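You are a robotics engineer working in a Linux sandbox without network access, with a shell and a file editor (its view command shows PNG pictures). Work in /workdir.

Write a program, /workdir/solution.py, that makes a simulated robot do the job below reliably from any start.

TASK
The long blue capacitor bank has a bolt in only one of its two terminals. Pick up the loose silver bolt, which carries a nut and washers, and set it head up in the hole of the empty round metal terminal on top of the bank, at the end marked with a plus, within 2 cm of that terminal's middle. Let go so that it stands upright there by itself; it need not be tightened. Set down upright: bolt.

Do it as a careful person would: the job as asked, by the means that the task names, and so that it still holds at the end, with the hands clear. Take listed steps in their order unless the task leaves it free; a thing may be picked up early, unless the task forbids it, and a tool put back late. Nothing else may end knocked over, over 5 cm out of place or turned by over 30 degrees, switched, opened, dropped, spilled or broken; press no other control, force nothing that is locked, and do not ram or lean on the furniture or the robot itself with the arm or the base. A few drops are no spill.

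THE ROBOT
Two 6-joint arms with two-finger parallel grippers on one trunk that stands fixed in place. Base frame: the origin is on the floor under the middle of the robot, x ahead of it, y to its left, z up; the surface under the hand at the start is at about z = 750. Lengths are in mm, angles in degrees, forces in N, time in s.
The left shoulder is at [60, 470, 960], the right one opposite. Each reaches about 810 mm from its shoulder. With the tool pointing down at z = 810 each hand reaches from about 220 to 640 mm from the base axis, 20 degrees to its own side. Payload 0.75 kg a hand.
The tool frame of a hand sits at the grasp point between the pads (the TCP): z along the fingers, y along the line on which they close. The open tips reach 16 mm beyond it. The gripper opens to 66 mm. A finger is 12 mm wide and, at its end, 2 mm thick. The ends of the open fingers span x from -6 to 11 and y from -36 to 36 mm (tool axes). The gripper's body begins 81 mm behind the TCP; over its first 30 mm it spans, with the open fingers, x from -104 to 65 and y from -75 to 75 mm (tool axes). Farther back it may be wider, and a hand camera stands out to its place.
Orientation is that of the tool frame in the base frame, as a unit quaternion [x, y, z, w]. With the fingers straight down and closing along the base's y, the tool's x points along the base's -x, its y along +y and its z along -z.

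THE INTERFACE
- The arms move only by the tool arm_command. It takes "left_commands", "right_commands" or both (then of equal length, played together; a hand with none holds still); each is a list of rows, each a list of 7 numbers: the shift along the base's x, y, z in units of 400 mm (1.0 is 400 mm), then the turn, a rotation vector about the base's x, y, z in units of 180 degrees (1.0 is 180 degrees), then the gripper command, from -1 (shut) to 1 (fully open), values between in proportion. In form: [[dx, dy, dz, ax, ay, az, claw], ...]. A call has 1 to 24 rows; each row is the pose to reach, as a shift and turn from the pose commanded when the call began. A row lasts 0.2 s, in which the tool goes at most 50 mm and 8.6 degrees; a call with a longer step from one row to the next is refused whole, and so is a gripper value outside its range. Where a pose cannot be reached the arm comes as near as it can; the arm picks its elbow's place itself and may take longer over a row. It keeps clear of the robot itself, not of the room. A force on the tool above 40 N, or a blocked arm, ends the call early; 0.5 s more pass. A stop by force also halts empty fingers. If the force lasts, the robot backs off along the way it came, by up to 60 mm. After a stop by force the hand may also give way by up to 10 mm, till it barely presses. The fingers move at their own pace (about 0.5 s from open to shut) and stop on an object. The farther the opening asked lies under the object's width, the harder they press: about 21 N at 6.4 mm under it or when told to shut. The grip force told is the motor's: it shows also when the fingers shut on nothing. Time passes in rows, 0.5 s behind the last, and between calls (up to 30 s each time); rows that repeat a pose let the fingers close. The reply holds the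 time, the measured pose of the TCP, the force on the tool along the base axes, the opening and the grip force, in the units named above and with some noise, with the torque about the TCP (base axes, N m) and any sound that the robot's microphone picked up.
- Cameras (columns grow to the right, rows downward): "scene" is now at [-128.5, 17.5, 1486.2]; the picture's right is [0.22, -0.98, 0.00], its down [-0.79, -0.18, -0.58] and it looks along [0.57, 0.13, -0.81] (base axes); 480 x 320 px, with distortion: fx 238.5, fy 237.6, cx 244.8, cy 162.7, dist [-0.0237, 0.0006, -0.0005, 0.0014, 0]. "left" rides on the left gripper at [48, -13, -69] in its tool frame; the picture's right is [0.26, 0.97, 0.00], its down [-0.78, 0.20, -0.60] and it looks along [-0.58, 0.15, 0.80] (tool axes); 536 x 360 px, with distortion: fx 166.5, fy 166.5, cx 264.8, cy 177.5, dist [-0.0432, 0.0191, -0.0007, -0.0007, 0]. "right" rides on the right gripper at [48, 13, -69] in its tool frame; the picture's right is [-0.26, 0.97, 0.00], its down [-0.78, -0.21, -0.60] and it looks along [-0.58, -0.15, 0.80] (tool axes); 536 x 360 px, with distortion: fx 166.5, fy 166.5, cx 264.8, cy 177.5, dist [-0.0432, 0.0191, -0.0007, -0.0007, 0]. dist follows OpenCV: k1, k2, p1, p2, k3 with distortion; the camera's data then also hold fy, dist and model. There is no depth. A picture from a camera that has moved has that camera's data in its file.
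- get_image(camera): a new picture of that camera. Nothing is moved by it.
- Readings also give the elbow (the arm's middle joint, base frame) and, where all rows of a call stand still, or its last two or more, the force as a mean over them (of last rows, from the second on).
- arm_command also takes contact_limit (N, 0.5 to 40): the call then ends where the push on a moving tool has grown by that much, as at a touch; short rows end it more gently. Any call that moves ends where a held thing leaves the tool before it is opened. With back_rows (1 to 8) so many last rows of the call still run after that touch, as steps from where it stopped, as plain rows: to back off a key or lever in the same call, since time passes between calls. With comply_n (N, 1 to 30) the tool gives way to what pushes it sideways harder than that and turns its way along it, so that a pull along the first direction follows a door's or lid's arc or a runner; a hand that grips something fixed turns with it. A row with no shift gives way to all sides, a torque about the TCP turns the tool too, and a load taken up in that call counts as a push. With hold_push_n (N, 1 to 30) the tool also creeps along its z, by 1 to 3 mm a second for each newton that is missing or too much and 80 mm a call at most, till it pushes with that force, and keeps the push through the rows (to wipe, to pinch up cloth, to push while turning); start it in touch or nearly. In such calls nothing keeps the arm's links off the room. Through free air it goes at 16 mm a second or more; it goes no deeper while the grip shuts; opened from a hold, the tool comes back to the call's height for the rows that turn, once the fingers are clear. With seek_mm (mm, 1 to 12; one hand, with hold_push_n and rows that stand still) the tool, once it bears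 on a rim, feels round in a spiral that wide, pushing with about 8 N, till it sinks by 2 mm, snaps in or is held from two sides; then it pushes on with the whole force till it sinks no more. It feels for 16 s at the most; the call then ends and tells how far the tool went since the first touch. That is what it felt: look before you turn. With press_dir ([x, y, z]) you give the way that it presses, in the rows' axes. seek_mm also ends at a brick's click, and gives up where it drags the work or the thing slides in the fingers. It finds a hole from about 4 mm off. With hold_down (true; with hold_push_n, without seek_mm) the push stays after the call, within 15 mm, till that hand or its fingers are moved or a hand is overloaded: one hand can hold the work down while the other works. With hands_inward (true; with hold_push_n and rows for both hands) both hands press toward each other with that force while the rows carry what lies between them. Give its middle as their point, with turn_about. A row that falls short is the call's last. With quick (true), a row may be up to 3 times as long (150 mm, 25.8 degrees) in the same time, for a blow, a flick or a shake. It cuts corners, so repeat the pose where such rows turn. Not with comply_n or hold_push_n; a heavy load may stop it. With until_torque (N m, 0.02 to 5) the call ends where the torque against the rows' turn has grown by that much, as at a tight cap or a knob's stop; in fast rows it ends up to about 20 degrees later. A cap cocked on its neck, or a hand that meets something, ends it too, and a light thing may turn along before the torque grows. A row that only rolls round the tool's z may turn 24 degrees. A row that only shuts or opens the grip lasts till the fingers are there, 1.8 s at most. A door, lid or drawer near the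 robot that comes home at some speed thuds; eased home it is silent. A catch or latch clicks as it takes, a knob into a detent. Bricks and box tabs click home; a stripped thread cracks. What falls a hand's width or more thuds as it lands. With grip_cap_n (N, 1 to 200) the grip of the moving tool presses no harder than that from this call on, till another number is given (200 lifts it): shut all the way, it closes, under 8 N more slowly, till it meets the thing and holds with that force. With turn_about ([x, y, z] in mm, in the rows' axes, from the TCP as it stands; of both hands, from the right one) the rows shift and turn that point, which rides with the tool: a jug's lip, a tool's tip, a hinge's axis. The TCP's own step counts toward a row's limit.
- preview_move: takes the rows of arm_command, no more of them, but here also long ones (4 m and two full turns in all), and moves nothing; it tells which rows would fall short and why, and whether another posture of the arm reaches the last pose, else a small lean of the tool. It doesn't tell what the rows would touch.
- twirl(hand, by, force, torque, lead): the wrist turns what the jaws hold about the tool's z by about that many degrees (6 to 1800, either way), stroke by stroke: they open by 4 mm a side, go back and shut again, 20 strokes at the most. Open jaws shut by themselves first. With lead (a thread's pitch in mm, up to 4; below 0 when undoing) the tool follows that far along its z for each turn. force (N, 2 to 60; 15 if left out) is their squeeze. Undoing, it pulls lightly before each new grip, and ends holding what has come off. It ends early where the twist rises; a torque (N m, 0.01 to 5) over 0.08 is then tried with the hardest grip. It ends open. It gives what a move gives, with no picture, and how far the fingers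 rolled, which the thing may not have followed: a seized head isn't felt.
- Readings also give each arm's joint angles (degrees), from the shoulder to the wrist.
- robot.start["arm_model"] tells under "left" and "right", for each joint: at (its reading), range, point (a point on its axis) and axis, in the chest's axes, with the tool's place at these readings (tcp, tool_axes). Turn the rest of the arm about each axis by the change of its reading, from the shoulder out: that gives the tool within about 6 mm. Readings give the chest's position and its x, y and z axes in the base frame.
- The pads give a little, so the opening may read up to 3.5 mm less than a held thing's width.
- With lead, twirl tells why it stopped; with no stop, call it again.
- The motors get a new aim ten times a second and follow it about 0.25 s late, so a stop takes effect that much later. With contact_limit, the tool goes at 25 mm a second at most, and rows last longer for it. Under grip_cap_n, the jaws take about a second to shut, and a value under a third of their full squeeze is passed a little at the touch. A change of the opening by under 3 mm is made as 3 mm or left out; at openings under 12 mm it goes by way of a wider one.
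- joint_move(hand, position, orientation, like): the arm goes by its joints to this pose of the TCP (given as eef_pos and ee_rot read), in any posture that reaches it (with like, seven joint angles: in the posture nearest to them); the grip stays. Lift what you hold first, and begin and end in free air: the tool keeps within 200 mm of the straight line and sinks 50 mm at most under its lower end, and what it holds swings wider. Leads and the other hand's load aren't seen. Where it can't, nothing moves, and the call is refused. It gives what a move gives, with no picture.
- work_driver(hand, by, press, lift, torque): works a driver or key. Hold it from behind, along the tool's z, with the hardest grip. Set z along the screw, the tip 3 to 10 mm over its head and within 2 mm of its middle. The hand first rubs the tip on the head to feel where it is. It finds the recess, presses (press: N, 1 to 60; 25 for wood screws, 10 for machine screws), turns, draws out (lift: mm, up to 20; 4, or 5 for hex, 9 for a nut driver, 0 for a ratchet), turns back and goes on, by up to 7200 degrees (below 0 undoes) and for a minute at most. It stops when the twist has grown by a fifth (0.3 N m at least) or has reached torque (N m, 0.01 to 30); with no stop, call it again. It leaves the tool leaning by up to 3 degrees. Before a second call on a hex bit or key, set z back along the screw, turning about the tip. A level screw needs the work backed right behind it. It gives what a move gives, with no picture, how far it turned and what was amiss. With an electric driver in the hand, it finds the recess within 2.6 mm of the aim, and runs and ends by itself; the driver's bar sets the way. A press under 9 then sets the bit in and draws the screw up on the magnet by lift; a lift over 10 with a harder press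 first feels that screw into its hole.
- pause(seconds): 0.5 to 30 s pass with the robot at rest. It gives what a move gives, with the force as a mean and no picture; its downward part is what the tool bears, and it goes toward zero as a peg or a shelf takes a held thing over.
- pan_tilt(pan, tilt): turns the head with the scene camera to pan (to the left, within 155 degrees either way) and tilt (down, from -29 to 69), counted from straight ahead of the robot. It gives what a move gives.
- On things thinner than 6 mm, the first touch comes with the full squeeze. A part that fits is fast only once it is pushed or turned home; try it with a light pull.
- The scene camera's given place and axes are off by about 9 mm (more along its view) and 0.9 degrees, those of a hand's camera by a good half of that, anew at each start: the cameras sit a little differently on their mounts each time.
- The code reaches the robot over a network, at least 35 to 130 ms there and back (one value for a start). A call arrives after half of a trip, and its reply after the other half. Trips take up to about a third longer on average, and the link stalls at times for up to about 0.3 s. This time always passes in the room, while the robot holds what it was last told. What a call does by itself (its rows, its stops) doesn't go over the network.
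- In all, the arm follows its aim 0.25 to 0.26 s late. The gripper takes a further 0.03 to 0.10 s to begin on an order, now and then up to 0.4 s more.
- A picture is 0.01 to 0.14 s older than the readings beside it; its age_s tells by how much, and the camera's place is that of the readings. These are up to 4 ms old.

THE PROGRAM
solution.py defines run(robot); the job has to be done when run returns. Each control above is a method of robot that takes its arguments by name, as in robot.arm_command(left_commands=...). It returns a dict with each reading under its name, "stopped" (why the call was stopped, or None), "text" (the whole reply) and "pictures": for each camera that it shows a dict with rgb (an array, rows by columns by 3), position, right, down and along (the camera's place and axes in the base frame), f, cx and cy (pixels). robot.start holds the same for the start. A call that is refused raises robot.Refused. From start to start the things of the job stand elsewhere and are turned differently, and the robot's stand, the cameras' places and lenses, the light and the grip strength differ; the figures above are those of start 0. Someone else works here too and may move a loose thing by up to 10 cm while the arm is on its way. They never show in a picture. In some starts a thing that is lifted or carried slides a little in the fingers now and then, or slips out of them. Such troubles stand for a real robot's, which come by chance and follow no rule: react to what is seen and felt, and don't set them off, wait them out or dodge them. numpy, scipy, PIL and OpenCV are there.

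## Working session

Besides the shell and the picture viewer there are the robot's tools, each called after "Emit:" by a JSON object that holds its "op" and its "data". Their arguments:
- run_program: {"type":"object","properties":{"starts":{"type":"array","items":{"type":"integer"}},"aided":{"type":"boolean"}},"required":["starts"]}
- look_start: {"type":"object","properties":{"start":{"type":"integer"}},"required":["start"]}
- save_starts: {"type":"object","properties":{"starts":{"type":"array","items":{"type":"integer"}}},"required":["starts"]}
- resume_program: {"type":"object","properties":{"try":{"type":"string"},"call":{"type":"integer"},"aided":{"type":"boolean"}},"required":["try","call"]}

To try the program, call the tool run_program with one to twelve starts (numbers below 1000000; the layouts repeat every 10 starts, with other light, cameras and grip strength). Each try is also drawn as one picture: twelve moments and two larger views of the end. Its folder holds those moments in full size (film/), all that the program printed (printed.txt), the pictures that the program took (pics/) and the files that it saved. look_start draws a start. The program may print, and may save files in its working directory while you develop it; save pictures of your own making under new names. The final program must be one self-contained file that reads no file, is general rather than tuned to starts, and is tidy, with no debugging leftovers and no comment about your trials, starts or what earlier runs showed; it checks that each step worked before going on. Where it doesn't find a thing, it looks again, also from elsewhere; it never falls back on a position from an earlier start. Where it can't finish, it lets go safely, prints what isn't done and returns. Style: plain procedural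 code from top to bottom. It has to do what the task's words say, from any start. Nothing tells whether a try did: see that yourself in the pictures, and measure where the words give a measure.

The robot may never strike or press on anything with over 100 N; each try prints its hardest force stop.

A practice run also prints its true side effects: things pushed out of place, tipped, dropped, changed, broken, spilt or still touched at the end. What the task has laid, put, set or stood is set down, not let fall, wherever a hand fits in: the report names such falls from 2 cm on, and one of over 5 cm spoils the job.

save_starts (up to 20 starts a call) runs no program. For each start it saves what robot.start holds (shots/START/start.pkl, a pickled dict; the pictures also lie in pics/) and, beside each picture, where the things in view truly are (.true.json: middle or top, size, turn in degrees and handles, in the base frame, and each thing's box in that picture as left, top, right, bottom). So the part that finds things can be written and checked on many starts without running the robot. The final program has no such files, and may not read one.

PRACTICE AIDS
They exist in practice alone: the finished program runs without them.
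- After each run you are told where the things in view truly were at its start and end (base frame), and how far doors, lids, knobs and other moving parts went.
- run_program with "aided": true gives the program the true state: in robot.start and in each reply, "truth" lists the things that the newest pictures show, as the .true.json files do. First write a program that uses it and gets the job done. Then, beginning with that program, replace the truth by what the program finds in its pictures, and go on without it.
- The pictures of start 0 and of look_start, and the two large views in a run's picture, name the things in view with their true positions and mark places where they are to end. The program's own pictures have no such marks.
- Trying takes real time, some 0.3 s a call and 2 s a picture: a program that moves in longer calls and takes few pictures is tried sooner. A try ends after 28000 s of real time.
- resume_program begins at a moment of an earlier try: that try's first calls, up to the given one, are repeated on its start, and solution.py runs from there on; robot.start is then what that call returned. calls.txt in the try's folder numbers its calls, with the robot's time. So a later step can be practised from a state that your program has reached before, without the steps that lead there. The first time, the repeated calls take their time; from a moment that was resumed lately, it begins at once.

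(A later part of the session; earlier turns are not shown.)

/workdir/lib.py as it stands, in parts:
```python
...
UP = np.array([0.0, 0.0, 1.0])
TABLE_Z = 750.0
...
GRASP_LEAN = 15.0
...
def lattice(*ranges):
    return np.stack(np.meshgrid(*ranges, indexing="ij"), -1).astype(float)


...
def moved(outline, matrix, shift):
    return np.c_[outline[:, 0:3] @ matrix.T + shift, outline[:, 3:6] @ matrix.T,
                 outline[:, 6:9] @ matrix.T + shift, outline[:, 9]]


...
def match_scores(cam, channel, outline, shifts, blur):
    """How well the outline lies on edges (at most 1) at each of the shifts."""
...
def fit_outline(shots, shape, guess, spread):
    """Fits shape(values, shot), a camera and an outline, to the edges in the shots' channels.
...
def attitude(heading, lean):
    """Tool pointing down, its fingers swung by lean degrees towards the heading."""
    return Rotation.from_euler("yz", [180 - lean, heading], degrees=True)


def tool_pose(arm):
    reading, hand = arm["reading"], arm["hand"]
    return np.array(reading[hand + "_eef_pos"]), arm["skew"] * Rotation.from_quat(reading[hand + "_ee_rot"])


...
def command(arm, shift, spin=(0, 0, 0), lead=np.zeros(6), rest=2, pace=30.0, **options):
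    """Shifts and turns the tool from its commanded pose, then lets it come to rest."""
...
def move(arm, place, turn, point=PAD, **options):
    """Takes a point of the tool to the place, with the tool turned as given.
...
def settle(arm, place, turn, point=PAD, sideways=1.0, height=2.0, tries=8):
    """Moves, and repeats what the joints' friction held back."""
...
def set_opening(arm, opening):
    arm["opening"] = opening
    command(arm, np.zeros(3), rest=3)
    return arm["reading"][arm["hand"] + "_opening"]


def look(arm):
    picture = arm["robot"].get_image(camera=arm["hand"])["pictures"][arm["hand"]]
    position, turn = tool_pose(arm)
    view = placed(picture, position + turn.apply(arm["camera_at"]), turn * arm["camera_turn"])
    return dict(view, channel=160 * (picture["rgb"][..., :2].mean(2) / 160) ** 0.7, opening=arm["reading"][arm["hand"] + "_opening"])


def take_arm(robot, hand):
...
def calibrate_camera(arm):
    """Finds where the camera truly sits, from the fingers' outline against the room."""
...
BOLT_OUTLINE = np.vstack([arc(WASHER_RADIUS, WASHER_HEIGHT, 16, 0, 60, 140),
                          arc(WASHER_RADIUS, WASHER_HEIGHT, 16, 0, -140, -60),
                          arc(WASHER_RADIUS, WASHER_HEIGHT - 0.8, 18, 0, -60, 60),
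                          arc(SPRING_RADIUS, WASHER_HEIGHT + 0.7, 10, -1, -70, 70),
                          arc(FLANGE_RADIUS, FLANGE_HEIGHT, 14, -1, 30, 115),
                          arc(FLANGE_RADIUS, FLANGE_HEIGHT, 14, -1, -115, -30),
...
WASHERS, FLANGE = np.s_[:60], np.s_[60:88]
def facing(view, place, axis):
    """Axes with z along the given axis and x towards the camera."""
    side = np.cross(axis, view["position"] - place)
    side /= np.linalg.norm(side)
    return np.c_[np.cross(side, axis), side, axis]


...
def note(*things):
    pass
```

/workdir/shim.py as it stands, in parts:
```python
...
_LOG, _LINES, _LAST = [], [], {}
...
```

View /tmp/see.png

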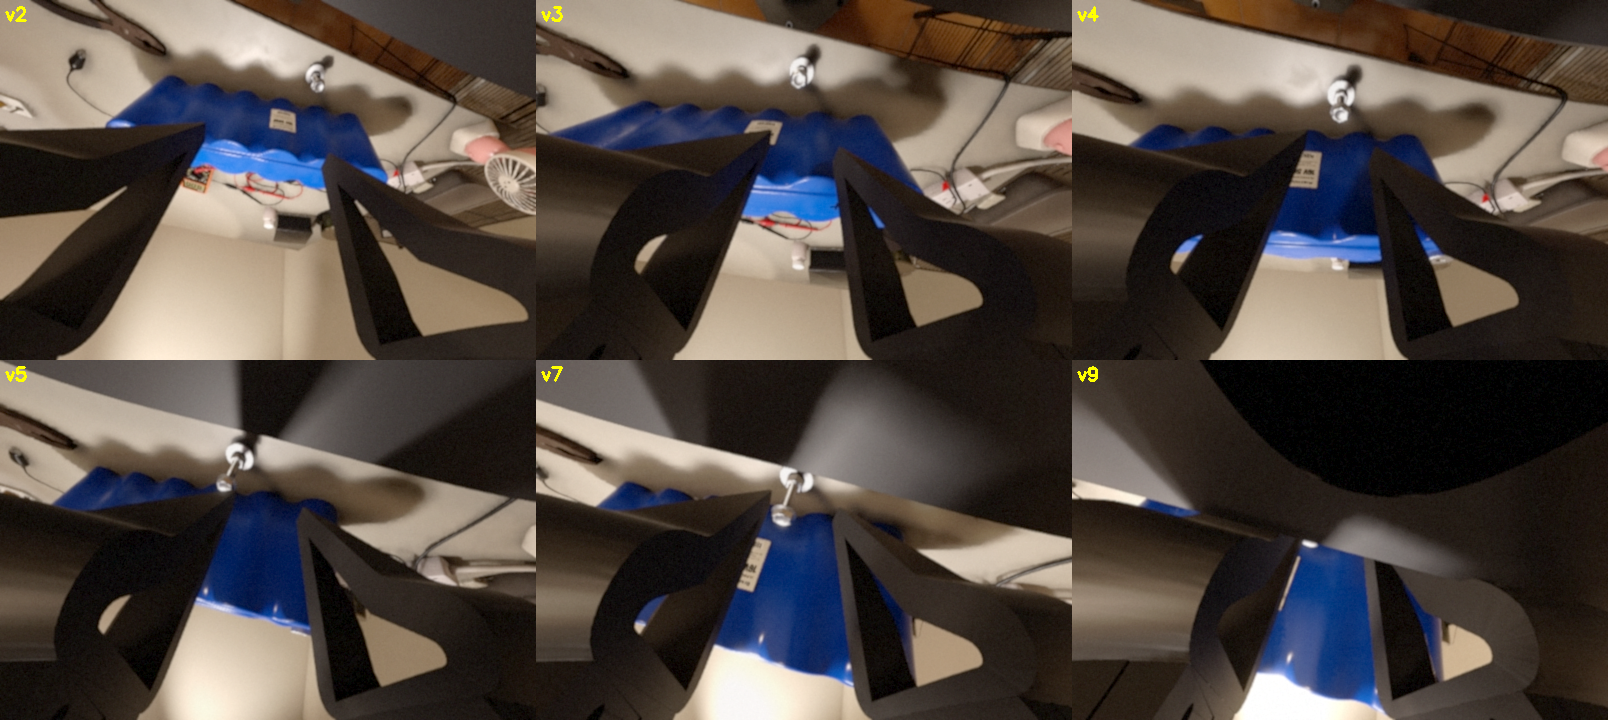

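```bash
cd /workdir && cat > exp5.py <<'EOF'
def washer_near(view, tip, radius, step=1.0):
    span = np.arange(-radius, radius + 0.1, step)
    feet = tip + lattice(span, span, [-8.0, 0.0, 8.0])
    outline = moved(BOLT_OUTLINE[WASHERS], facing(view, tip, UP), 0.0)
    guess = feet.reshape(-1, 3)[match_scores(view, view["channel"], outline[::2], feet, 1.0).argmax()]
    values, borne = fit_outline([view], lambda v, shot: (shot, moved(outline, np.eye(3), v)), guess, [5, 5, 3])
    note("washer", values, borne.mean())
    return values if borne.mean() > 0.45 else tip


def run(robot):
    robot.get_image(camera="scene")
    truth = {t["name"]: t for t in robot.start["truth"]}
    bank = np.array(truth["supercapacitor bank"]["centre"])
    right = take_arm(robot, "right")
    if tool_pose(right)[0][1] > -350:
        move(right, np.array([330.0, -420.0, 1060.0]), attitude(0, 0))
    arm = take_arm(robot, "left")
    command(arm, max(1130 - tool_pose(arm)[0][2], 0) * UP, rest=0)
    calibrate_camera(arm)
    turn = attitude(0, GRASP_LEAN)
    move(arm, np.array([bank[0] - 100, bank[1], 980]), turn)
    view = look(arm)
    bolt = _LAST["truth"]["plus terminal bolt"]
    turn = attitude((bolt["yaw"] + 25) % 60 - 25, GRASP_LEAN)
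    tip = washer_near(view, np.array(bolt["centre"]) - 26 * UP, 36, 1.5)
    tip = view["position"] + (tip - view["position"]) * (TABLE_Z - view["position"][2]) / (tip[2] - view["position"][2])
    set_opening(arm, 36.0)
    for gap, side, radius in ((100, 0, 22), (60, 0, 12), (40, 30, 8), (36, -30, 8), (24, 0, 8), (10, 0, 6)):
        now = _LAST["truth"].get("plus terminal bolt")
        if now and np.linalg.norm(np.array(now["centre"]) - bolt["centre"]) > 3:
            note("MOVED", now); return
        settle(arm, tip + (50 + gap) * UP + [0, side, 0], turn, sideways=3, height=4, tries=3)
        tip = washer_near(look(arm), tip, radius)
    move(arm, tip + 200 * UP, turn)
EOF
cat lib.py exp5.py shim.py > solution.py
```

```text
(no output)
```

Emit:
{"op": "run_program", "data": {"starts": [10,12,13,15,16,17,18,19], "aided": true}}

```text
start 10: the program ran to its end; ended at 28 s after 24 calls; force stops 0; side effects: none; picture: runs/015_start10/film.png
truly, at the start (base frame, mm): supercapacitor bank middle [335.0, 49.0, 821.0], turned -82.0 degrees; fan rotor middle [246.0, 428.0, 858.0], turned to -0.0 degrees (shut 0.0, open 360.0); hand fan middle [246.0, 428.0, 831.0], turned 51.0 degrees; load resistor middle [380.0, -430.0, 757.0], turned -78.0 degrees; test lamp middle [500.0, -450.0, 771.0], turned -98.0 degrees; glass fuse middle [470.0, -535.0, 753.0], turned -65.0 degrees; adapter plus wire middle [369.0, 392.0, 779.0]; red tape marker middle [355.0, 369.0, 776.0], turned -91.0 degrees; spanner middle [270.0, -500.0, 754.0], turned -82.0 degrees; ceramic fuse middle [510.0, -547.0, 753.0], turned -105.0 degrees; marker pen middle [370.0, -640.0, 759.0], turned 7.0 degrees; power adapter middle [486.0, 322.0, 791.0], turned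 -115.0 degrees; power strip middle [427.0, 374.0, 766.0], turned -115.0 degrees; adapter plus wire middle [352.0, 322.0, 759.0]; fan stand middle [246.0, 428.0, 763.0], turned 51.0 degrees; nine-volt battery middle [620.0, -415.0, 774.0], turned -80.0 degrees
truly, at the end (base frame, mm): plus terminal bolt middle [248.0, 105.0, 776.0], turned -128.0 degrees; supercapacitor bank middle [335.0, 49.0, 821.0], turned -82.0 degrees; plus terminal nut middle [248.0, 105.0, 765.0], turned to 90.0 degrees (shut 0.0, open 7862.0); plus spring washer middle [248.0, 105.0, 761.0], slid to 0.3 (shut 0.0, open 28.0); plus terminal washer middle [248.0, 105.0, 758.0], slid to -0.2 (shut 0.0, open 27.0); minus terminal bolt middle [359.0, -117.0, 919.0], turned -82.0 degrees; adapter minus wire middle [430.0, 66.0, 752.0]; load resistor middle [380.0, -430.0, 757.0], turned -78.0 degrees; red clip lead middle [451.0, 140.0, 758.0]; test lamp middle [500.0, -450.0, 771.0], turned -98.0 degrees; glass fuse middle [470.0, -535.0, 753.0], turned -65.0 degrees; red meter lead middle [468.0, 43.0, 764.0]; black meter lead middle [466.0, 22.0, 762.0]; spanner middle [270.0, -500.0, 754.0], turned -82.0 degrees; adapter plus wire middle [352.0, 322.0, 759.0]; ceramic fuse middle [510.0, -547.0, 753.0], turned -105.0 degrees
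truly, parts that move: fan rotor turns from 0 (shut) to 360 (open) degrees: -0 at the start, -0 to -0 on the way, -0 at the end; black alligator clip lever turns from 0 (shut) to 38 (open) degrees: -0 at the start, -0 to -0 on the way, -0 at the end; pliers handle turns from 0 (shut) to 34 (open) degrees: 5 at the start, 5 to 5 on the way, 5 at the end; plus terminal nut turns from 0 (shut) to 7862 (open) degrees: 90 at the start, 90 to 90 on the way, 90 at the end; plus terminal washer slides from 0 (shut) to 27 (open) mm: -0.2 at the start, -0.2 to -0.2 on the way, -0.2 at the end; plus spring washer slides from 0 (shut) to 28 (open) mm: 0.3 at the start, 0.3 to 0.3 on the way, 0.3 at the end

start 12: the program ran to its end; ended at 34 s after 27 calls; force stops 0; side effects: none; picture: runs/015_start12/film.png
truly, at the start (base frame, mm): plus terminal bolt middle [302.0, 42.0, 776.0], turned -154.0 degrees; supercapacitor bank middle [385.0, 49.0, 821.0], turned -82.0 degrees; minus terminal bolt middle [409.0, -117.0, 919.0], turned -82.0 degrees; minus terminal nut middle [409.0, -117.0, 900.0], turned to 90.0 degrees (shut 0.0, open 12470.0); minus terminal washer middle [409.0, -117.0, 894.0], slid to -0.0 (shut 0.0, open 43.0); plus terminal nut middle [302.0, 42.0, 765.0], turned to 90.0 degrees (shut 0.0, open 7862.0); plus terminal washer middle [302.0, 42.0, 758.0], slid to -0.2 (shut 0.0, open 27.0); pliers handle middle [317.0, -197.0, 756.0], turned to 5.0 degrees (shut 0.0, open 34.0); pliers middle [338.0, -199.0, 756.0], turned 81.0 degrees; adapter minus wire middle [480.0, 66.0, 752.0]; hand fan middle [296.0, 428.0, 831.0], turned 51.0 degrees; black meter lead middle [516.0, 22.0, 762.0]; red meter lead middle [518.0, 43.0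, 764.0]; adapter plus wire middle [464.0, 140.0, 754.0]; red banana plug middle [554.0, -49.0, 783.0], turned -97.0 degrees; black banana plug middle [551.0, -68.0, 783.0], turned -97.0 degrees
truly, at the end (base frame, mm): plus terminal bolt middle [302.0, 42.0, 776.0], turned -154.0 degrees; supercapacitor bank middle [385.0, 49.0, 821.0], turned -82.0 degrees; minus terminal bolt middle [409.0, -117.0, 919.0], turned -82.0 degrees; minus terminal nut middle [409.0, -117.0, 900.0], turned to 90.0 degrees (shut 0.0, open 12470.0); minus spring washer middle [409.0, -117.0, 896.0], slid to 0.3 (shut 0.0, open 44.0); minus terminal washer middle [409.0, -117.0, 894.0], slid to -0.0 (shut 0.0, open 43.0); plus terminal nut middle [302.0, 42.0, 765.0], turned to 90.0 degrees (shut 0.0, open 7862.0); plus spring washer middle [302.0, 42.0, 761.0], slid to 0.3 (shut 0.0, open 28.0); plus terminal washer middle [302.0, 42.0, 758.0], slid to -0.2 (shut 0.0, open 27.0); adapter minus wire middle [480.0, 66.0, 752.0]; adapter plus wire middle [464.0, 140.0, 754.0]; red meter lead middle [518.0, 43.0, 764.0]; black meter lead middle [516.0, 22.0, 762.0]; red clip lead middle [501.0, 140.0, 758.0]; pliers handle middle [317.0, -197.0, 756.0], turned to 5.0 degrees (shut 0.0, open 34.0); pliers middle [338.0, -199.0, 756.0], turned 81.0 degrees
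truly, parts that move: minus terminal nut turns from 0 (shut) to 12470 (open) degrees: 90 at the start, 90 to 90 on the way, 90 at the end; minus terminal washer slides from 0 (shut) to 43 (open) mm: -0 at the start, -0 to -0 on the way, -0 at the end; plus terminal nut turns from 0 (shut) to 7862 (open) degrees: 90 at the start, 90 to 90 on the way, 90 at the end; plus terminal washer slides from 0 (shut) to 27 (open) mm: -0.2 at the start, -0.2 to -0.2 on the way, -0.2 at the end; pliers handle turns from 0 (shut) to 34 (open) degrees: 5 at the start, 5 to 5 on the way, 5 at the end; black alligator clip lever turns from 0 (shut) to 38 (open) degrees: -0 at the start, -0 to -0 on the way, -0 at the end; fan button slides from 0 (shut) to 2 (open) mm: -0 at the start, -0 to -0 on the way, -0 at the end; red alligator clip lever turns from 0 (shut) to 38 (open) degrees: -0 at the start, -0 to -0 on the way, -0 at the end

start 13: the program ran to its end; ended at 29 s after 25 calls; force stops 0; side effects: none; picture: runs/015_start13/film.png
truly, at the start (base frame, mm): plus terminal bolt middle [304.0, 30.0, 776.0], turned 174.0 degrees; supercapacitor bank middle [385.0, 99.0, 821.0], turned -82.0 degrees; spanner middle [320.0, -450.0, 754.0], turned -82.0 degrees; load resistor middle [430.0, -380.0, 757.0], turned -78.0 degrees; marker pen middle [420.0, -590.0, 759.0], turned 7.0 degrees; glass fuse middle [520.0, -485.0, 753.0], turned -65.0 degrees; test lamp middle [550.0, -400.0, 771.0], turned -98.0 degrees; ceramic fuse middle [560.0, -497.0, 753.0], turned -105.0 degrees; pen middle [400.0, -660.0, 755.0], turned -6.0 degrees; fan rotor middle [296.0, 478.0, 858.0], turned to -0.0 degrees (shut 0.0, open 360.0); round battery middle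 [650.0, -490.0, 757.0], turned -82.0 degrees; hand fan middle [296.0, 478.0, 831.0], turned 51.0 degrees; black alligator clip lever middle [402.0, -210.0, 756.0], turned to -0.0 degrees (shut 0.0, open 38.0); black alligator clip middle [409.0, -207.0, 756.0], turned 138.0 degrees; nine-volt battery middle [682.0, -415.0, 774.0], turned -105.0 degrees; nine-volt battery middle [670.0, -365.0, 774.0], turned -80.0 degrees
truly, at the end (base frame, mm): plus terminal bolt middle [304.0, 30.0, 776.0], turned 174.0 degrees; supercapacitor bank middle [385.0, 99.0, 821.0], turned -82.0 degrees; plus terminal nut middle [304.0, 30.0, 765.0], turned to 90.0 degrees (shut 0.0, open 7862.0); plus spring washer middle [304.0, 30.0, 761.0], slid to 0.3 (shut 0.0, open 28.0); plus terminal washer middle [304.0, 30.0, 758.0], slid to -0.2 (shut 0.0, open 27.0); pliers handle middle [317.0, -147.0, 756.0], turned to 5.0 degrees (shut 0.0, open 34.0); pliers middle [338.0, -149.0, 756.0], turned 81.0 degrees; spanner middle [320.0, -450.0, 754.0], turned -82.0 degrees; load resistor middle [430.0, -380.0, 757.0], turned -78.0 degrees; marker pen middle [420.0, -590.0, 759.0], turned 7.0 degrees; black banana plug middle [551.0, -18.0, 783.0], turned -97.0 degrees; red banana plug middle [554.0, 1.0, 783.0], turned -97.0 degrees; glass fuse middle [520.0, -485.0, 753.0], turned -65.0 degrees; black alligator clip middle [409.0, -207.0, 756.0], turned 138.0 degrees; black alligator clip lever middle [402.0, -210.0, 756.0], turned to -0.0 degrees (shut 0.0, open 38.0); test lamp middle [550.0, -400.0, 771.0], turned -98.0 degrees
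truly, parts that move: fan rotor turns from 0 (shut) to 360 (open) degrees: -0 at the start, -0 to -0 on the way, -0 at the end; black alligator clip lever turns from 0 (shut) to 38 (open) degrees: -0 at the start, -0 to -0 on the way, -0 at the end; minus terminal nut turns from 0 (shut) to 12470 (open) degrees: 90 at the start, 90 to 90 on the way, 90 at the end; minus terminal washer slides from 0 (shut) to 43 (open) mm: -0 at the start, -0 to -0 on the way, -0 at the end; pliers handle turns from 0 (shut) to 34 (open) degrees: 5 at the start, 5 to 5 on the way, 5 at the end; plus terminal nut turns from 0 (shut) to 7862 (open) degrees: 90 at the start, 90 to 90 on the way, 90 at the end; plus terminal washer slides from 0 (shut) to 27 (open) mm: -0.2 at the start, -0.2 to -0.2 on the way, -0.2 at the end; plus spring washer slides from 0 (shut) to 28 (open) mm: 0.3 at the start, 0.3 to 0.3 on the way, 0.3 at the end

start 15: the program ran to its end; ended at 35 s after 29 calls; force stops 0; side effects: none; picture: runs/015_start15/film.png
truly, at the start (base frame, mm): plus terminal bolt middle [340.0, -26.0, 776.0], turned 77.0 degrees; supercapacitor bank middle [435.0, 49.0, 821.0], turned -82.0 degrees; minus terminal bolt middle [459.0, -117.0, 919.0], turned -82.0 degrees; minus terminal nut middle [459.0, -117.0, 900.0], turned to 90.0 degrees (shut 0.0, open 12470.0); minus terminal washer middle [459.0, -117.0, 894.0], slid to -0.0 (shut 0.0, open 43.0); plus terminal nut middle [340.0, -26.0, 765.0], turned to 90.0 degrees (shut 0.0, open 7862.0); plus terminal washer middle [340.0, -26.0, 758.0], slid to -0.2 (shut 0.0, open 27.0); pliers handle middle [367.0, -197.0, 756.0], turned to 5.0 degrees (shut 0.0, open 34.0); pliers middle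 [388.0, -199.0, 756.0], turned 81.0 degrees; fan rotor middle [346.0, 428.0, 858.0], turned to -0.0 degrees (shut 0.0, open 360.0); hand fan middle [346.0, 428.0, 831.0], turned 51.0 degrees; black alligator clip lever middle [452.0, -260.0, 756.0], turned to -0.0 degrees (shut 0.0, open 38.0); black alligator clip middle [459.0, -257.0, 756.0], turned 138.0 degrees; adapter minus wire middle [530.0, 66.0, 752.0]; adapter plus wire middle [452.0, 322.0, 759.0]; red meter lead middle [568.0, 43.0, 764.0]
truly, at the end (base frame, mm): plus terminal bolt middle [340.0, -26.0, 776.0], turned 77.0 degrees; supercapacitor bank middle [435.0, 49.0, 821.0], turned -82.0 degrees; minus terminal bolt middle [459.0, -117.0, 919.0], turned -82.0 degrees; minus terminal nut middle [459.0, -117.0, 900.0], turned to 90.0 degrees (shut 0.0, open 12470.0); minus terminal washer middle [459.0, -117.0, 894.0], slid to -0.0 (shut 0.0, open 43.0); plus terminal nut middle [340.0, -26.0, 765.0], turned to 90.0 degrees (shut 0.0, open 7862.0); plus spring washer middle [340.0, -26.0, 761.0], slid to 0.3 (shut 0.0, open 28.0); plus terminal washer middle [340.0, -26.0, 758.0], slid to -0.2 (shut 0.0, open 27.0); pliers handle middle [367.0, -197.0, 756.0], turned to 5.0 degrees (shut 0.0, open 34.0); pliers middle [388.0, -199.0, 756.0], turned 81.0 degrees; black meter lead middle [566.0, 22.0, 762.0]; red meter lead middle [568.0, 43.0, 764.0]; adapter plus wire middle [514.0, 140.0, 754.0]; black alligator clip middle [459.0, -257.0, 756.0], turned 138.0 degrees; black alligator clip lever middle [452.0, -260.0, 756.0], turned to -0.0 degrees (shut 0.0, open 38.0); red clip lead middle [551.0, 140.0, 758.0]
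truly, parts that move: minus terminal nut turns from 0 (shut) to 12470 (open) degrees: 90 at the start, 90 to 90 on the way, 90 at the end; minus terminal washer slides from 0 (shut) to 43 (open) mm: -0 at the start, -0 to -0 on the way, -0 at the end; plus terminal nut turns from 0 (shut) to 7862 (open) degrees: 90 at the start, 90 to 90 on the way, 90 at the end; plus terminal washer slides from 0 (shut) to 27 (open) mm: -0.2 at the start, -0.2 to -0.2 on the way, -0.2 at the end; pliers handle turns from 0 (shut) to 34 (open) degrees: 5 at the start, 5 to 5 on the way, 5 at the end; fan rotor turns from 0 (shut) to 360 (open) degrees: -0 at the start, -0 to -0 on the way, -0 at the end; black alligator clip lever turns from 0 (shut) to 38 (open) degrees: -0 at the start, -0 to -0 on the way, -0 at the end; multimeter range dial turns from 0 (shut) to 180 (open) degrees: 54 at the start, 54 to 54 on the way, 54 at the end

start 16: the program ran to its end; ended at 35 s after 28 calls; force stops 0; side effects: none; picture: runs/015_start16/film.png
truly, at the start (base frame, mm): plus terminal bolt middle [237.0, -31.0, 776.0], turned 100.0 degrees; supercapacitor bank middle [335.0, 49.0, 821.0], turned -82.0 degrees; minus terminal bolt middle [359.0, -117.0, 919.0], turned -82.0 degrees; minus terminal washer middle [359.0, -117.0, 894.0], slid to -0.0 (shut 0.0, open 43.0); plus terminal washer middle [237.0, -31.0, 758.0], slid to -0.2 (shut 0.0, open 27.0); fan rotor middle [246.0, 428.0, 858.0], turned to -0.0 degrees (shut 0.0, open 360.0); power adapter middle [486.0, 322.0, 791.0], turned -115.0 degrees; adapter minus wire middle [430.0, 66.0, 752.0]; hand fan middle [246.0, 428.0, 831.0], turned 51.0 degrees; black meter lead middle [466.0,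 22.0, 762.0]; red tape marker middle [355.0, 368.0, 776.0], turned -91.0 degrees; red meter lead middle [468.0, 43.0, 764.0]; adapter plus wire middle [369.0, 392.0, 779.0]; red banana plug middle [504.0, -49.0, 783.0], turned -97.0 degrees; black banana plug middle [501.0, -68.0, 783.0], turned -97.0 degrees; adapter plus wire middle [352.0, 322.0, 759.0]
truly, at the end (base frame, mm): plus terminal bolt middle [237.0, -31.0, 776.0], turned 100.0 degrees; supercapacitor bank middle [335.0, 49.0, 821.0], turned -82.0 degrees; minus terminal bolt middle [359.0, -117.0, 919.0], turned -82.0 degrees; minus terminal nut middle [359.0, -117.0, 900.0], turned to 90.0 degrees (shut 0.0, open 12470.0); minus spring washer middle [359.0, -117.0, 896.0], slid to 0.3 (shut 0.0, open 44.0); minus terminal washer middle [359.0, -117.0, 894.0], slid to -0.0 (shut 0.0, open 43.0); plus terminal nut middle [237.0, -31.0, 765.0], turned to 90.0 degrees (shut 0.0, open 7862.0); plus spring washer middle [237.0, -31.0, 761.0], slid to 0.3 (shut 0.0, open 28.0); plus terminal washer middle [237.0, -31.0, 758.0], slid to -0.2 (shut 0.0, open 27.0); pliers handle middle [267.0, -197.0, 756.0], turned to 5.0 degrees (shut 0.0, open 34.0); pliers middle [288.0, -199.0, 756.0], turned 81.0 degrees; adapter minus wire middle [430.0, 66.0, 752.0]; black meter lead middle [466.0, 22.0, 762.0]; red meter lead middle [468.0, 43.0, 764.0]; black banana plug middle [501.0, -68.0, 783.0], turned -97.0 degrees; red banana plug middle [504.0, -49.0, 783.0], turned -97.0 degrees
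truly, parts that move: minus terminal washer slides from 0 (shut) to 43 (open) mm: -0 at the start, -0 to -0 on the way, -0 at the end; plus terminal washer slides from 0 (shut) to 27 (open) mm: -0.2 at the start, -0.2 to -0.2 on the way, -0.2 at the end; fan rotor turns from 0 (shut) to 360 (open) degrees: -0 at the start, -0 to -0 on the way, -0 at the end; red alligator clip lever turns from 0 (shut) to 38 (open) degrees: -0 at the start, -0 to -0 on the way, -0 at the end; black alligator clip lever turns from 0 (shut) to 38 (open) degrees: -0 at the start, -0 to -0 on the way, -0 at the end; pliers handle turns from 0 (shut) to 34 (open) degrees: 5 at the start, 5 to 5 on the way, 5 at the end; plus terminal nut turns from 0 (shut) to 7862 (open) degrees: 90 at the start, 90 to 90 on the way, 90 at the end; plus spring washer slides from 0 (shut) to 28 (open) mm: 0.3 at the start, 0.3 to 0.3 on the way, 0.3 at the end

start 17: the program ran to its end; ended at 29 s after 24 calls; force stops 0; side effects: none; picture: runs/015_start17/film.png
truly, at the start (base frame, mm): plus terminal bolt middle [236.0, 2.0, 776.0], turned -88.0 degrees; supercapacitor bank middle [335.0, 49.0, 821.0], turned -82.0 degrees; minus terminal bolt middle [359.0, -117.0, 919.0], turned -82.0 degrees; minus terminal nut middle [359.0, -117.0, 900.0], turned to 90.0 degrees (shut 0.0, open 12470.0); minus terminal washer middle [359.0, -117.0, 894.0], slid to -0.0 (shut 0.0, open 43.0); fan rotor middle [246.0, 428.0, 858.0], turned to -0.0 degrees (shut 0.0, open 360.0); plus terminal washer middle [236.0, 2.0, 758.0], slid to -0.2 (shut 0.0, open 27.0); hand fan middle [246.0, 428.0, 831.0], turned 51.0 degrees; adapter minus wire middle [430.0, 66.0, 752.0]; black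 meter lead middle [466.0, 22.0, 762.0]; red meter lead middle [468.0, 43.0, 764.0]; red banana plug middle [504.0, -49.0, 783.0], turned -97.0 degrees; black banana plug middle [501.0, -68.0, 783.0], turned -97.0 degrees; adapter plus wire middle [369.0, 392.0, 779.0]; red tape marker middle [355.0, 368.0, 776.0], turned -91.0 degrees; pliers handle middle [267.0, -197.0, 756.0], turned to 5.0 degrees (shut 0.0, open 34.0)
truly, at the end (base frame, mm): plus terminal bolt middle [236.0, 2.0, 776.0], turned -88.0 degrees; supercapacitor bank middle [335.0, 49.0, 821.0], turned -82.0 degrees; minus terminal bolt middle [359.0, -117.0, 919.0], turned -82.0 degrees; minus terminal nut middle [359.0, -117.0, 900.0], turned to 90.0 degrees (shut 0.0, open 12470.0); minus spring washer middle [359.0, -117.0, 896.0], slid to 0.3 (shut 0.0, open 44.0); minus terminal washer middle [359.0, -117.0, 894.0], slid to -0.0 (shut 0.0, open 43.0); plus terminal nut middle [236.0, 2.0, 765.0], turned to 90.0 degrees (shut 0.0, open 7862.0); plus spring washer middle [236.0, 2.0, 761.0], slid to 0.3 (shut 0.0, open 28.0); plus terminal washer middle [236.0, 2.0, 758.0], slid to -0.2 (shut 0.0, open 27.0); pliers handle middle [267.0, -197.0, 756.0], turned to 5.0 degrees (shut 0.0, open 34.0); adapter minus wire middle [430.0, 66.0, 752.0]; pliers middle [288.0, -199.0, 756.0], turned 81.0 degrees; black meter lead middle [466.0, 22.0, 762.0]; red meter lead middle [468.0, 43.0, 764.0]; adapter plus wire middle [414.0, 140.0, 754.0]; red banana plug middle [504.0, -49.0, 783.0], turned -97.0 degrees
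truly, parts that move: minus terminal nut turns from 0 (shut) to 12470 (open) degrees: 90 at the start, 90 to 90 on the way, 90 at the end; minus terminal washer slides from 0 (shut) to 43 (open) mm: -0 at the start, -0 to -0 on the way, -0 at the end; fan rotor turns from 0 (shut) to 360 (open) degrees: -0 at the start, -0 to -0 on the way, -0 at the end; plus terminal washer slides from 0 (shut) to 27 (open) mm: -0.2 at the start, -0.2 to -0.2 on the way, -0.2 at the end; pliers handle turns from 0 (shut) to 34 (open) degrees: 5 at the start, 5 to 5 on the way, 5 at the end; black alligator clip lever turns from 0 (shut) to 38 (open) degrees: -0 at the start, -0 to -0 on the way, -0 at the end; red alligator clip lever turns from 0 (shut) to 38 (open) degrees: -0 at the start, -0 to -0 on the way, -0 at the end; plus terminal nut turns from 0 (shut) to 7862 (open) degrees: 90 at the start, 90 to 90 on the way, 90 at the end

start 18: the program ran to its end; ended at 32 s after 26 calls; force stops 0; side effects: none; picture: runs/015_start18/film.png
truly, at the start (base frame, mm): plus terminal bolt middle [302.0, -24.0, 776.0], turned 162.0 degrees; supercapacitor bank middle [385.0, 49.0, 821.0], turned -82.0 degrees; minus terminal bolt middle [409.0, -117.0, 919.0], turned -82.0 degrees; minus terminal nut middle [409.0, -117.0, 900.0], turned to 90.0 degrees (shut 0.0, open 12470.0); minus terminal washer middle [409.0, -117.0, 894.0], slid to -0.0 (shut 0.0, open 43.0); fan rotor middle [296.0, 428.0, 858.0], turned to -0.0 degrees (shut 0.0, open 360.0); hand fan middle [296.0, 428.0, 831.0], turned 51.0 degrees; red tape marker middle [405.0, 368.0, 776.0], turned -91.0 degrees; adapter plus wire middle [419.0, 392.0, 779.0]; plus terminal washer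 middle [302.0, -24.0, 758.0], slid to -0.2 (shut 0.0, open 27.0); adapter plus wire middle [402.0, 322.0, 759.0]; taped splice middle [424.0, 272.0, 755.0], turned -90.0 degrees; power adapter middle [536.0, 322.0, 791.0], turned -115.0 degrees; adapter plus wire middle [455.0, 223.0, 755.0]; power strip middle [477.0, 374.0, 766.0], turned -115.0 degrees; red alligator clip middle [473.0, 225.0, 756.0], turned -15.0 degrees
truly, at the end (base frame, mm): plus terminal bolt middle [302.0, -24.0, 776.0], turned 162.0 degrees; supercapacitor bank middle [385.0, 49.0, 821.0], turned -82.0 degrees; minus terminal bolt middle [409.0, -117.0, 919.0], turned -82.0 degrees; minus terminal nut middle [409.0, -117.0, 900.0], turned to 90.0 degrees (shut 0.0, open 12470.0); minus terminal washer middle [409.0, -117.0, 894.0], slid to -0.0 (shut 0.0, open 43.0); plus terminal nut middle [302.0, -24.0, 765.0], turned to 90.0 degrees (shut 0.0, open 7862.0); plus spring washer middle [302.0, -24.0, 761.0], slid to 0.3 (shut 0.0, open 28.0); plus terminal washer middle [302.0, -24.0, 758.0], slid to -0.2 (shut 0.0, open 27.0); pliers handle middle [317.0, -197.0, 756.0], turned to 5.0 degrees (shut 0.0, open 34.0); pliers middle [338.0, -199.0, 756.0], turned 81.0 degrees; black meter lead middle [516.0, 22.0, 762.0]; red meter lead middle [518.0, 43.0, 764.0]; adapter plus wire middle [464.0, 140.0, 754.0]; black alligator clip middle [409.0, -257.0, 756.0], turned 138.0 degrees; black alligator clip lever middle [402.0, -260.0, 756.0], turned to -0.0 degrees (shut 0.0, open 38.0); red clip lead middle [501.0, 140.0, 758.0]
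truly, parts that move: minus terminal nut turns from 0 (shut) to 12470 (open) degrees: 90 at the start, 90 to 90 on the way, 90 at the end; minus terminal washer slides from 0 (shut) to 43 (open) mm: -0 at the start, -0 to -0 on the way, -0 at the end; fan rotor turns from 0 (shut) to 360 (open) degrees: -0 at the start, -0 to -0 on the way, -0 at the end; plus terminal washer slides from 0 (shut) to 27 (open) mm: -0.2 at the start, -0.2 to -0.2 on the way, -0.2 at the end; red alligator clip lever turns from 0 (shut) to 38 (open) degrees: -0 at the start, -0 to -0 on the way, -0 at the end; black alligator clip lever turns from 0 (shut) to 38 (open) degrees: -0 at the start, -0 to -0 on the way, -0 at the end; pliers handle turns from 0 (shut) to 34 (open) degrees: 5 at the start, 5 to 5 on the way, 5 at the end; plus terminal nut turns from 0 (shut) to 7862 (open) degrees: 90 at the start, 90 to 90 on the way, 90 at the end

start 19: the program ran to its end; ended at 25 s after 23 calls; force stops 0; side effects: none; picture: runs/015_start19/film.png
truly, at the start (base frame, mm): plus terminal bolt middle [250.0, 110.0, 776.0], turned 82.0 degrees; supercapacitor bank middle [335.0, 99.0, 821.0], turned -82.0 degrees; glass fuse middle [470.0, -485.0, 753.0], turned -65.0 degrees; load resistor middle [380.0, -380.0, 757.0], turned -78.0 degrees; marker pen middle [370.0, -590.0, 759.0], turned 7.0 degrees; test lamp middle [500.0, -400.0, 771.0], turned -98.0 degrees; ceramic fuse middle [510.0, -497.0, 753.0], turned -105.0 degrees; spanner middle [270.0, -450.0, 754.0], turned -82.0 degrees; hand fan middle [246.0, 478.0, 831.0], turned 51.0 degrees; pen middle [350.0, -660.0, 755.0], turned -6.0 degrees; round battery middle [600.0, -490.0, 757.0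], turned -82.0 degrees; nine-volt battery middle [632.0, -415.0, 774.0], turned -105.0 degrees; nine-volt battery middle [620.0, -365.0, 774.0], turned -80.0 degrees; round battery middle [635.0, -490.0, 757.0], turned -102.0 degrees; red tape marker middle [355.0, 419.0, 776.0], turned -91.0 degrees; black alligator clip lever middle [352.0, -210.0, 756.0], turned to -0.0 degrees (shut 0.0, open 38.0)
truly, at the end (base frame, mm): plus terminal bolt middle [250.0, 110.0, 776.0], turned 82.0 degrees; supercapacitor bank middle [335.0, 99.0, 821.0], turned -82.0 degrees; plus terminal nut middle [250.0, 110.0, 765.0], turned to 90.0 degrees (shut 0.0, open 7862.0); plus spring washer middle [250.0, 110.0, 761.0], slid to 0.3 (shut 0.0, open 28.0); plus terminal washer middle [250.0, 110.0, 758.0], slid to -0.2 (shut 0.0, open 27.0); minus terminal bolt middle [359.0, -67.0, 919.0], turned -82.0 degrees; minus terminal washer middle [359.0, -67.0, 894.0], slid to -0.0 (shut 0.0, open 43.0); glass fuse middle [470.0, -485.0, 753.0], turned -65.0 degrees; load resistor middle [380.0, -380.0, 757.0], turned -78.0 degrees; marker pen middle [370.0, -590.0, 759.0], turned 7.0 degrees; test lamp middle [500.0, -400.0, 771.0], turned -98.0 degrees; ceramic fuse middle [510.0, -497.0, 753.0], turned -105.0 degrees; spanner middle [270.0, -450.0, 754.0], turned -82.0 degrees; pliers handle middle [267.0, -147.0, 756.0], turned to 5.0 degrees (shut 0.0, open 34.0); pliers middle [288.0, -149.0, 756.0], turned 81.0 degrees; pen middle [350.0, -660.0, 755.0], turned -6.0 degrees
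truly, parts that move: black alligator clip lever turns from 0 (shut) to 38 (open) degrees: -0 at the start, -0 to -0 on the way, -0 at the end; minus terminal washer slides from 0 (shut) to 43 (open) mm: -0 at the start, -0 to -0 on the way, -0 at the end; plus terminal washer slides from 0 (shut) to 27 (open) mm: -0.2 at the start, -0.2 to -0.2 on the way, -0.2 at the end; pliers handle turns from 0 (shut) to 34 (open) degrees: 5 at the start, 5 to 5 on the way, 5 at the end; plus terminal nut turns from 0 (shut) to 7862 (open) degrees: 90 at the start, 90 to 90 on the way, 90 at the end; minus terminal nut turns from 0 (shut) to 12470 (open) degrees: 90 at the start, 90 to 90 on the way, 90 at the end; minus spring washer slides from 0 (shut) to 44 (open) mm: 0.3 at the start, 0.3 to 0.3 on the way, 0.3 at the end; plus spring washer slides from 0 (shut) to 28 (open) mm: 0.3 at the start, 0.3 to 0.3 on the way, 0.3 at the end
```

```bash
cd /workdir && for r in runs/015_*; do echo $r; grep -E "washer|MOVED|STOP|Trace|mount" $r/notes.txt | cut -c1-90 | tr '\n' ';'; echo; done
```

```text
runs/015_start10
#7 v1 mount [43.8 -15.4 -66.4] 0.986;#9 v2 washer [257.7 121.2 752.1] 0.817;#13 v3 washer [253.5 120.0 749.7] 0.917;#15 v4 washer [254.2 118.2 749.3] 0.833;#17 v5 washer [253.0 117.3 745.4] 1.0;#19 v6 washer [256.8 116.5 748.6] 0.900;#21 v7 washer [255.2 116.9 747.3] 0.933;#23 v8 washer [255.6 116.2 746.9] 0.950;
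runs/015_start12
#8 v1 mount [49.6 -11.1 -74.7] 1.0;#10 v2 washer [315.4 40.1 756.7] 0.850;#14 v3 washer [311.0 39.7 754.8] 0.800;#17 v4 washer [308.7 38.4 754.4] 0.683;#20 v5 washer [306.8 37.8 754.8] 0.483;#22 v6 washer [307.3 36.9 755.3] 0.950;#24 v7 washer [306.7 37.2 753.8] 0.750;#26 v8 washer [305.0 36.1 755.7] 0.617;
runs/015_start13
#7 v1 mount [46.5 -18.6 -73.6] 0.959;#9 v2 washer [312.2 5.7 758.0] 0.967;#12 v3 washer [304.5 8.9 755.9] 0.800;#14 v4 washer [301.9 9.7 756.9] 0.883;#17 v5 washer [301.3 11.1 756.8] 0.917;#19 v6 washer [302.0 10.6 750.5] 0.917;#21 v7 washer [298.9 11.2 756.8] 0.667;#24 v8 washer [298.2 10.9 755.1] 0.800;
runs/015_start15
#8 v1 mount [48.9 -15.0 -71.6] 1.0;#10 v2 washer [336.9 -25.1 743.8] 0.950;#13 v3 washer [337.7 -21.0 746.2] 0.850;#17 v4 washer [339.7 -20.1 746.5] 0.933;#19 v5 washer [341.1 -20.3 748.8] 0.867;#22 v6 washer [339.5 -19.9 746.0] 0.983;#25 v7 washer [341.4 -19.5 746.3] 0.883;#28 v8 washer [341.8 -19.0 747.6] 0.950;
runs/015_start16
#8 v1 mount [53.0 -10.8 -71.7] 1.0;#10 v2 washer [242.8 -30.2 747.0] 0.983;#13 v3 washer [242.0 -31.2 750.3] 0.900;#15 v4 washer [241.0 -31.3 750.6] 0.950;#18 v5 washer [239.6 -31.7 749.6] 0.983;#21 v6 washer [240.5 -32.2 753.2] 0.967;#24 v7 washer [239.3 -31.5 753.0] 0.950;#27 v8 washer [239.5 -32.0 751.2] 1.0;
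runs/015_start17
#8 v1 mount [49.6 -12.1 -81.5] 1.0;#10 v2 washer [244.9 5.9 752.2] 0.867;#13 v3 washer [244.2 6.1 746.7] 0.833;#15 v4 washer [242.9 5.5 746.3] 0.900;#17 v5 washer [243.0 5.3 744.8] 0.650;#19 v6 washer [241.4 5.4 748.1] 0.833;#21 v7 washer [242.1 5.7 746.4] 0.983;#23 v8 washer [242.4 5.8 745.0] 0.800;
runs/015_start18
#8 v1 mount [47.2 -19.6 -66.0] 0.932;#10 v2 washer [306.7 -16.9 750.8] 0.950;#13 v3 washer [305.4 -18.9 753.0] 0.917;#15 v4 washer [306.3 -19.9 750.5] 0.950;#17 v5 washer [306.4 -21.5 748.8] 0.950;#19 v6 washer [305.3 -20.9 753.8] 0.950;#22 v7 washer [306.2 -21.0 750.9] 0.967;#25 v8 washer [306.3 -21.5 750.3] 0.783;
runs/015_start19
#7 v1 mount [49.8 -10.8 -77.9] 1.0;#9 v2 washer [240.1 89.5 751.9] 0.867;#12 v3 washer [242.5 96.9 744.5] 0.783;#14 v4 washer [243.4 99.4 746.3] 0.817;#16 v5 washer [246.4 101.3 749.0] 0.883;#18 v6 washer [240.9 101.3 746.0] 0.867;#20 v7 washer [244.4 103.0 745.8] 0.883;#22 v8 washer [244.4 103.2 746.5] 0.850;
```

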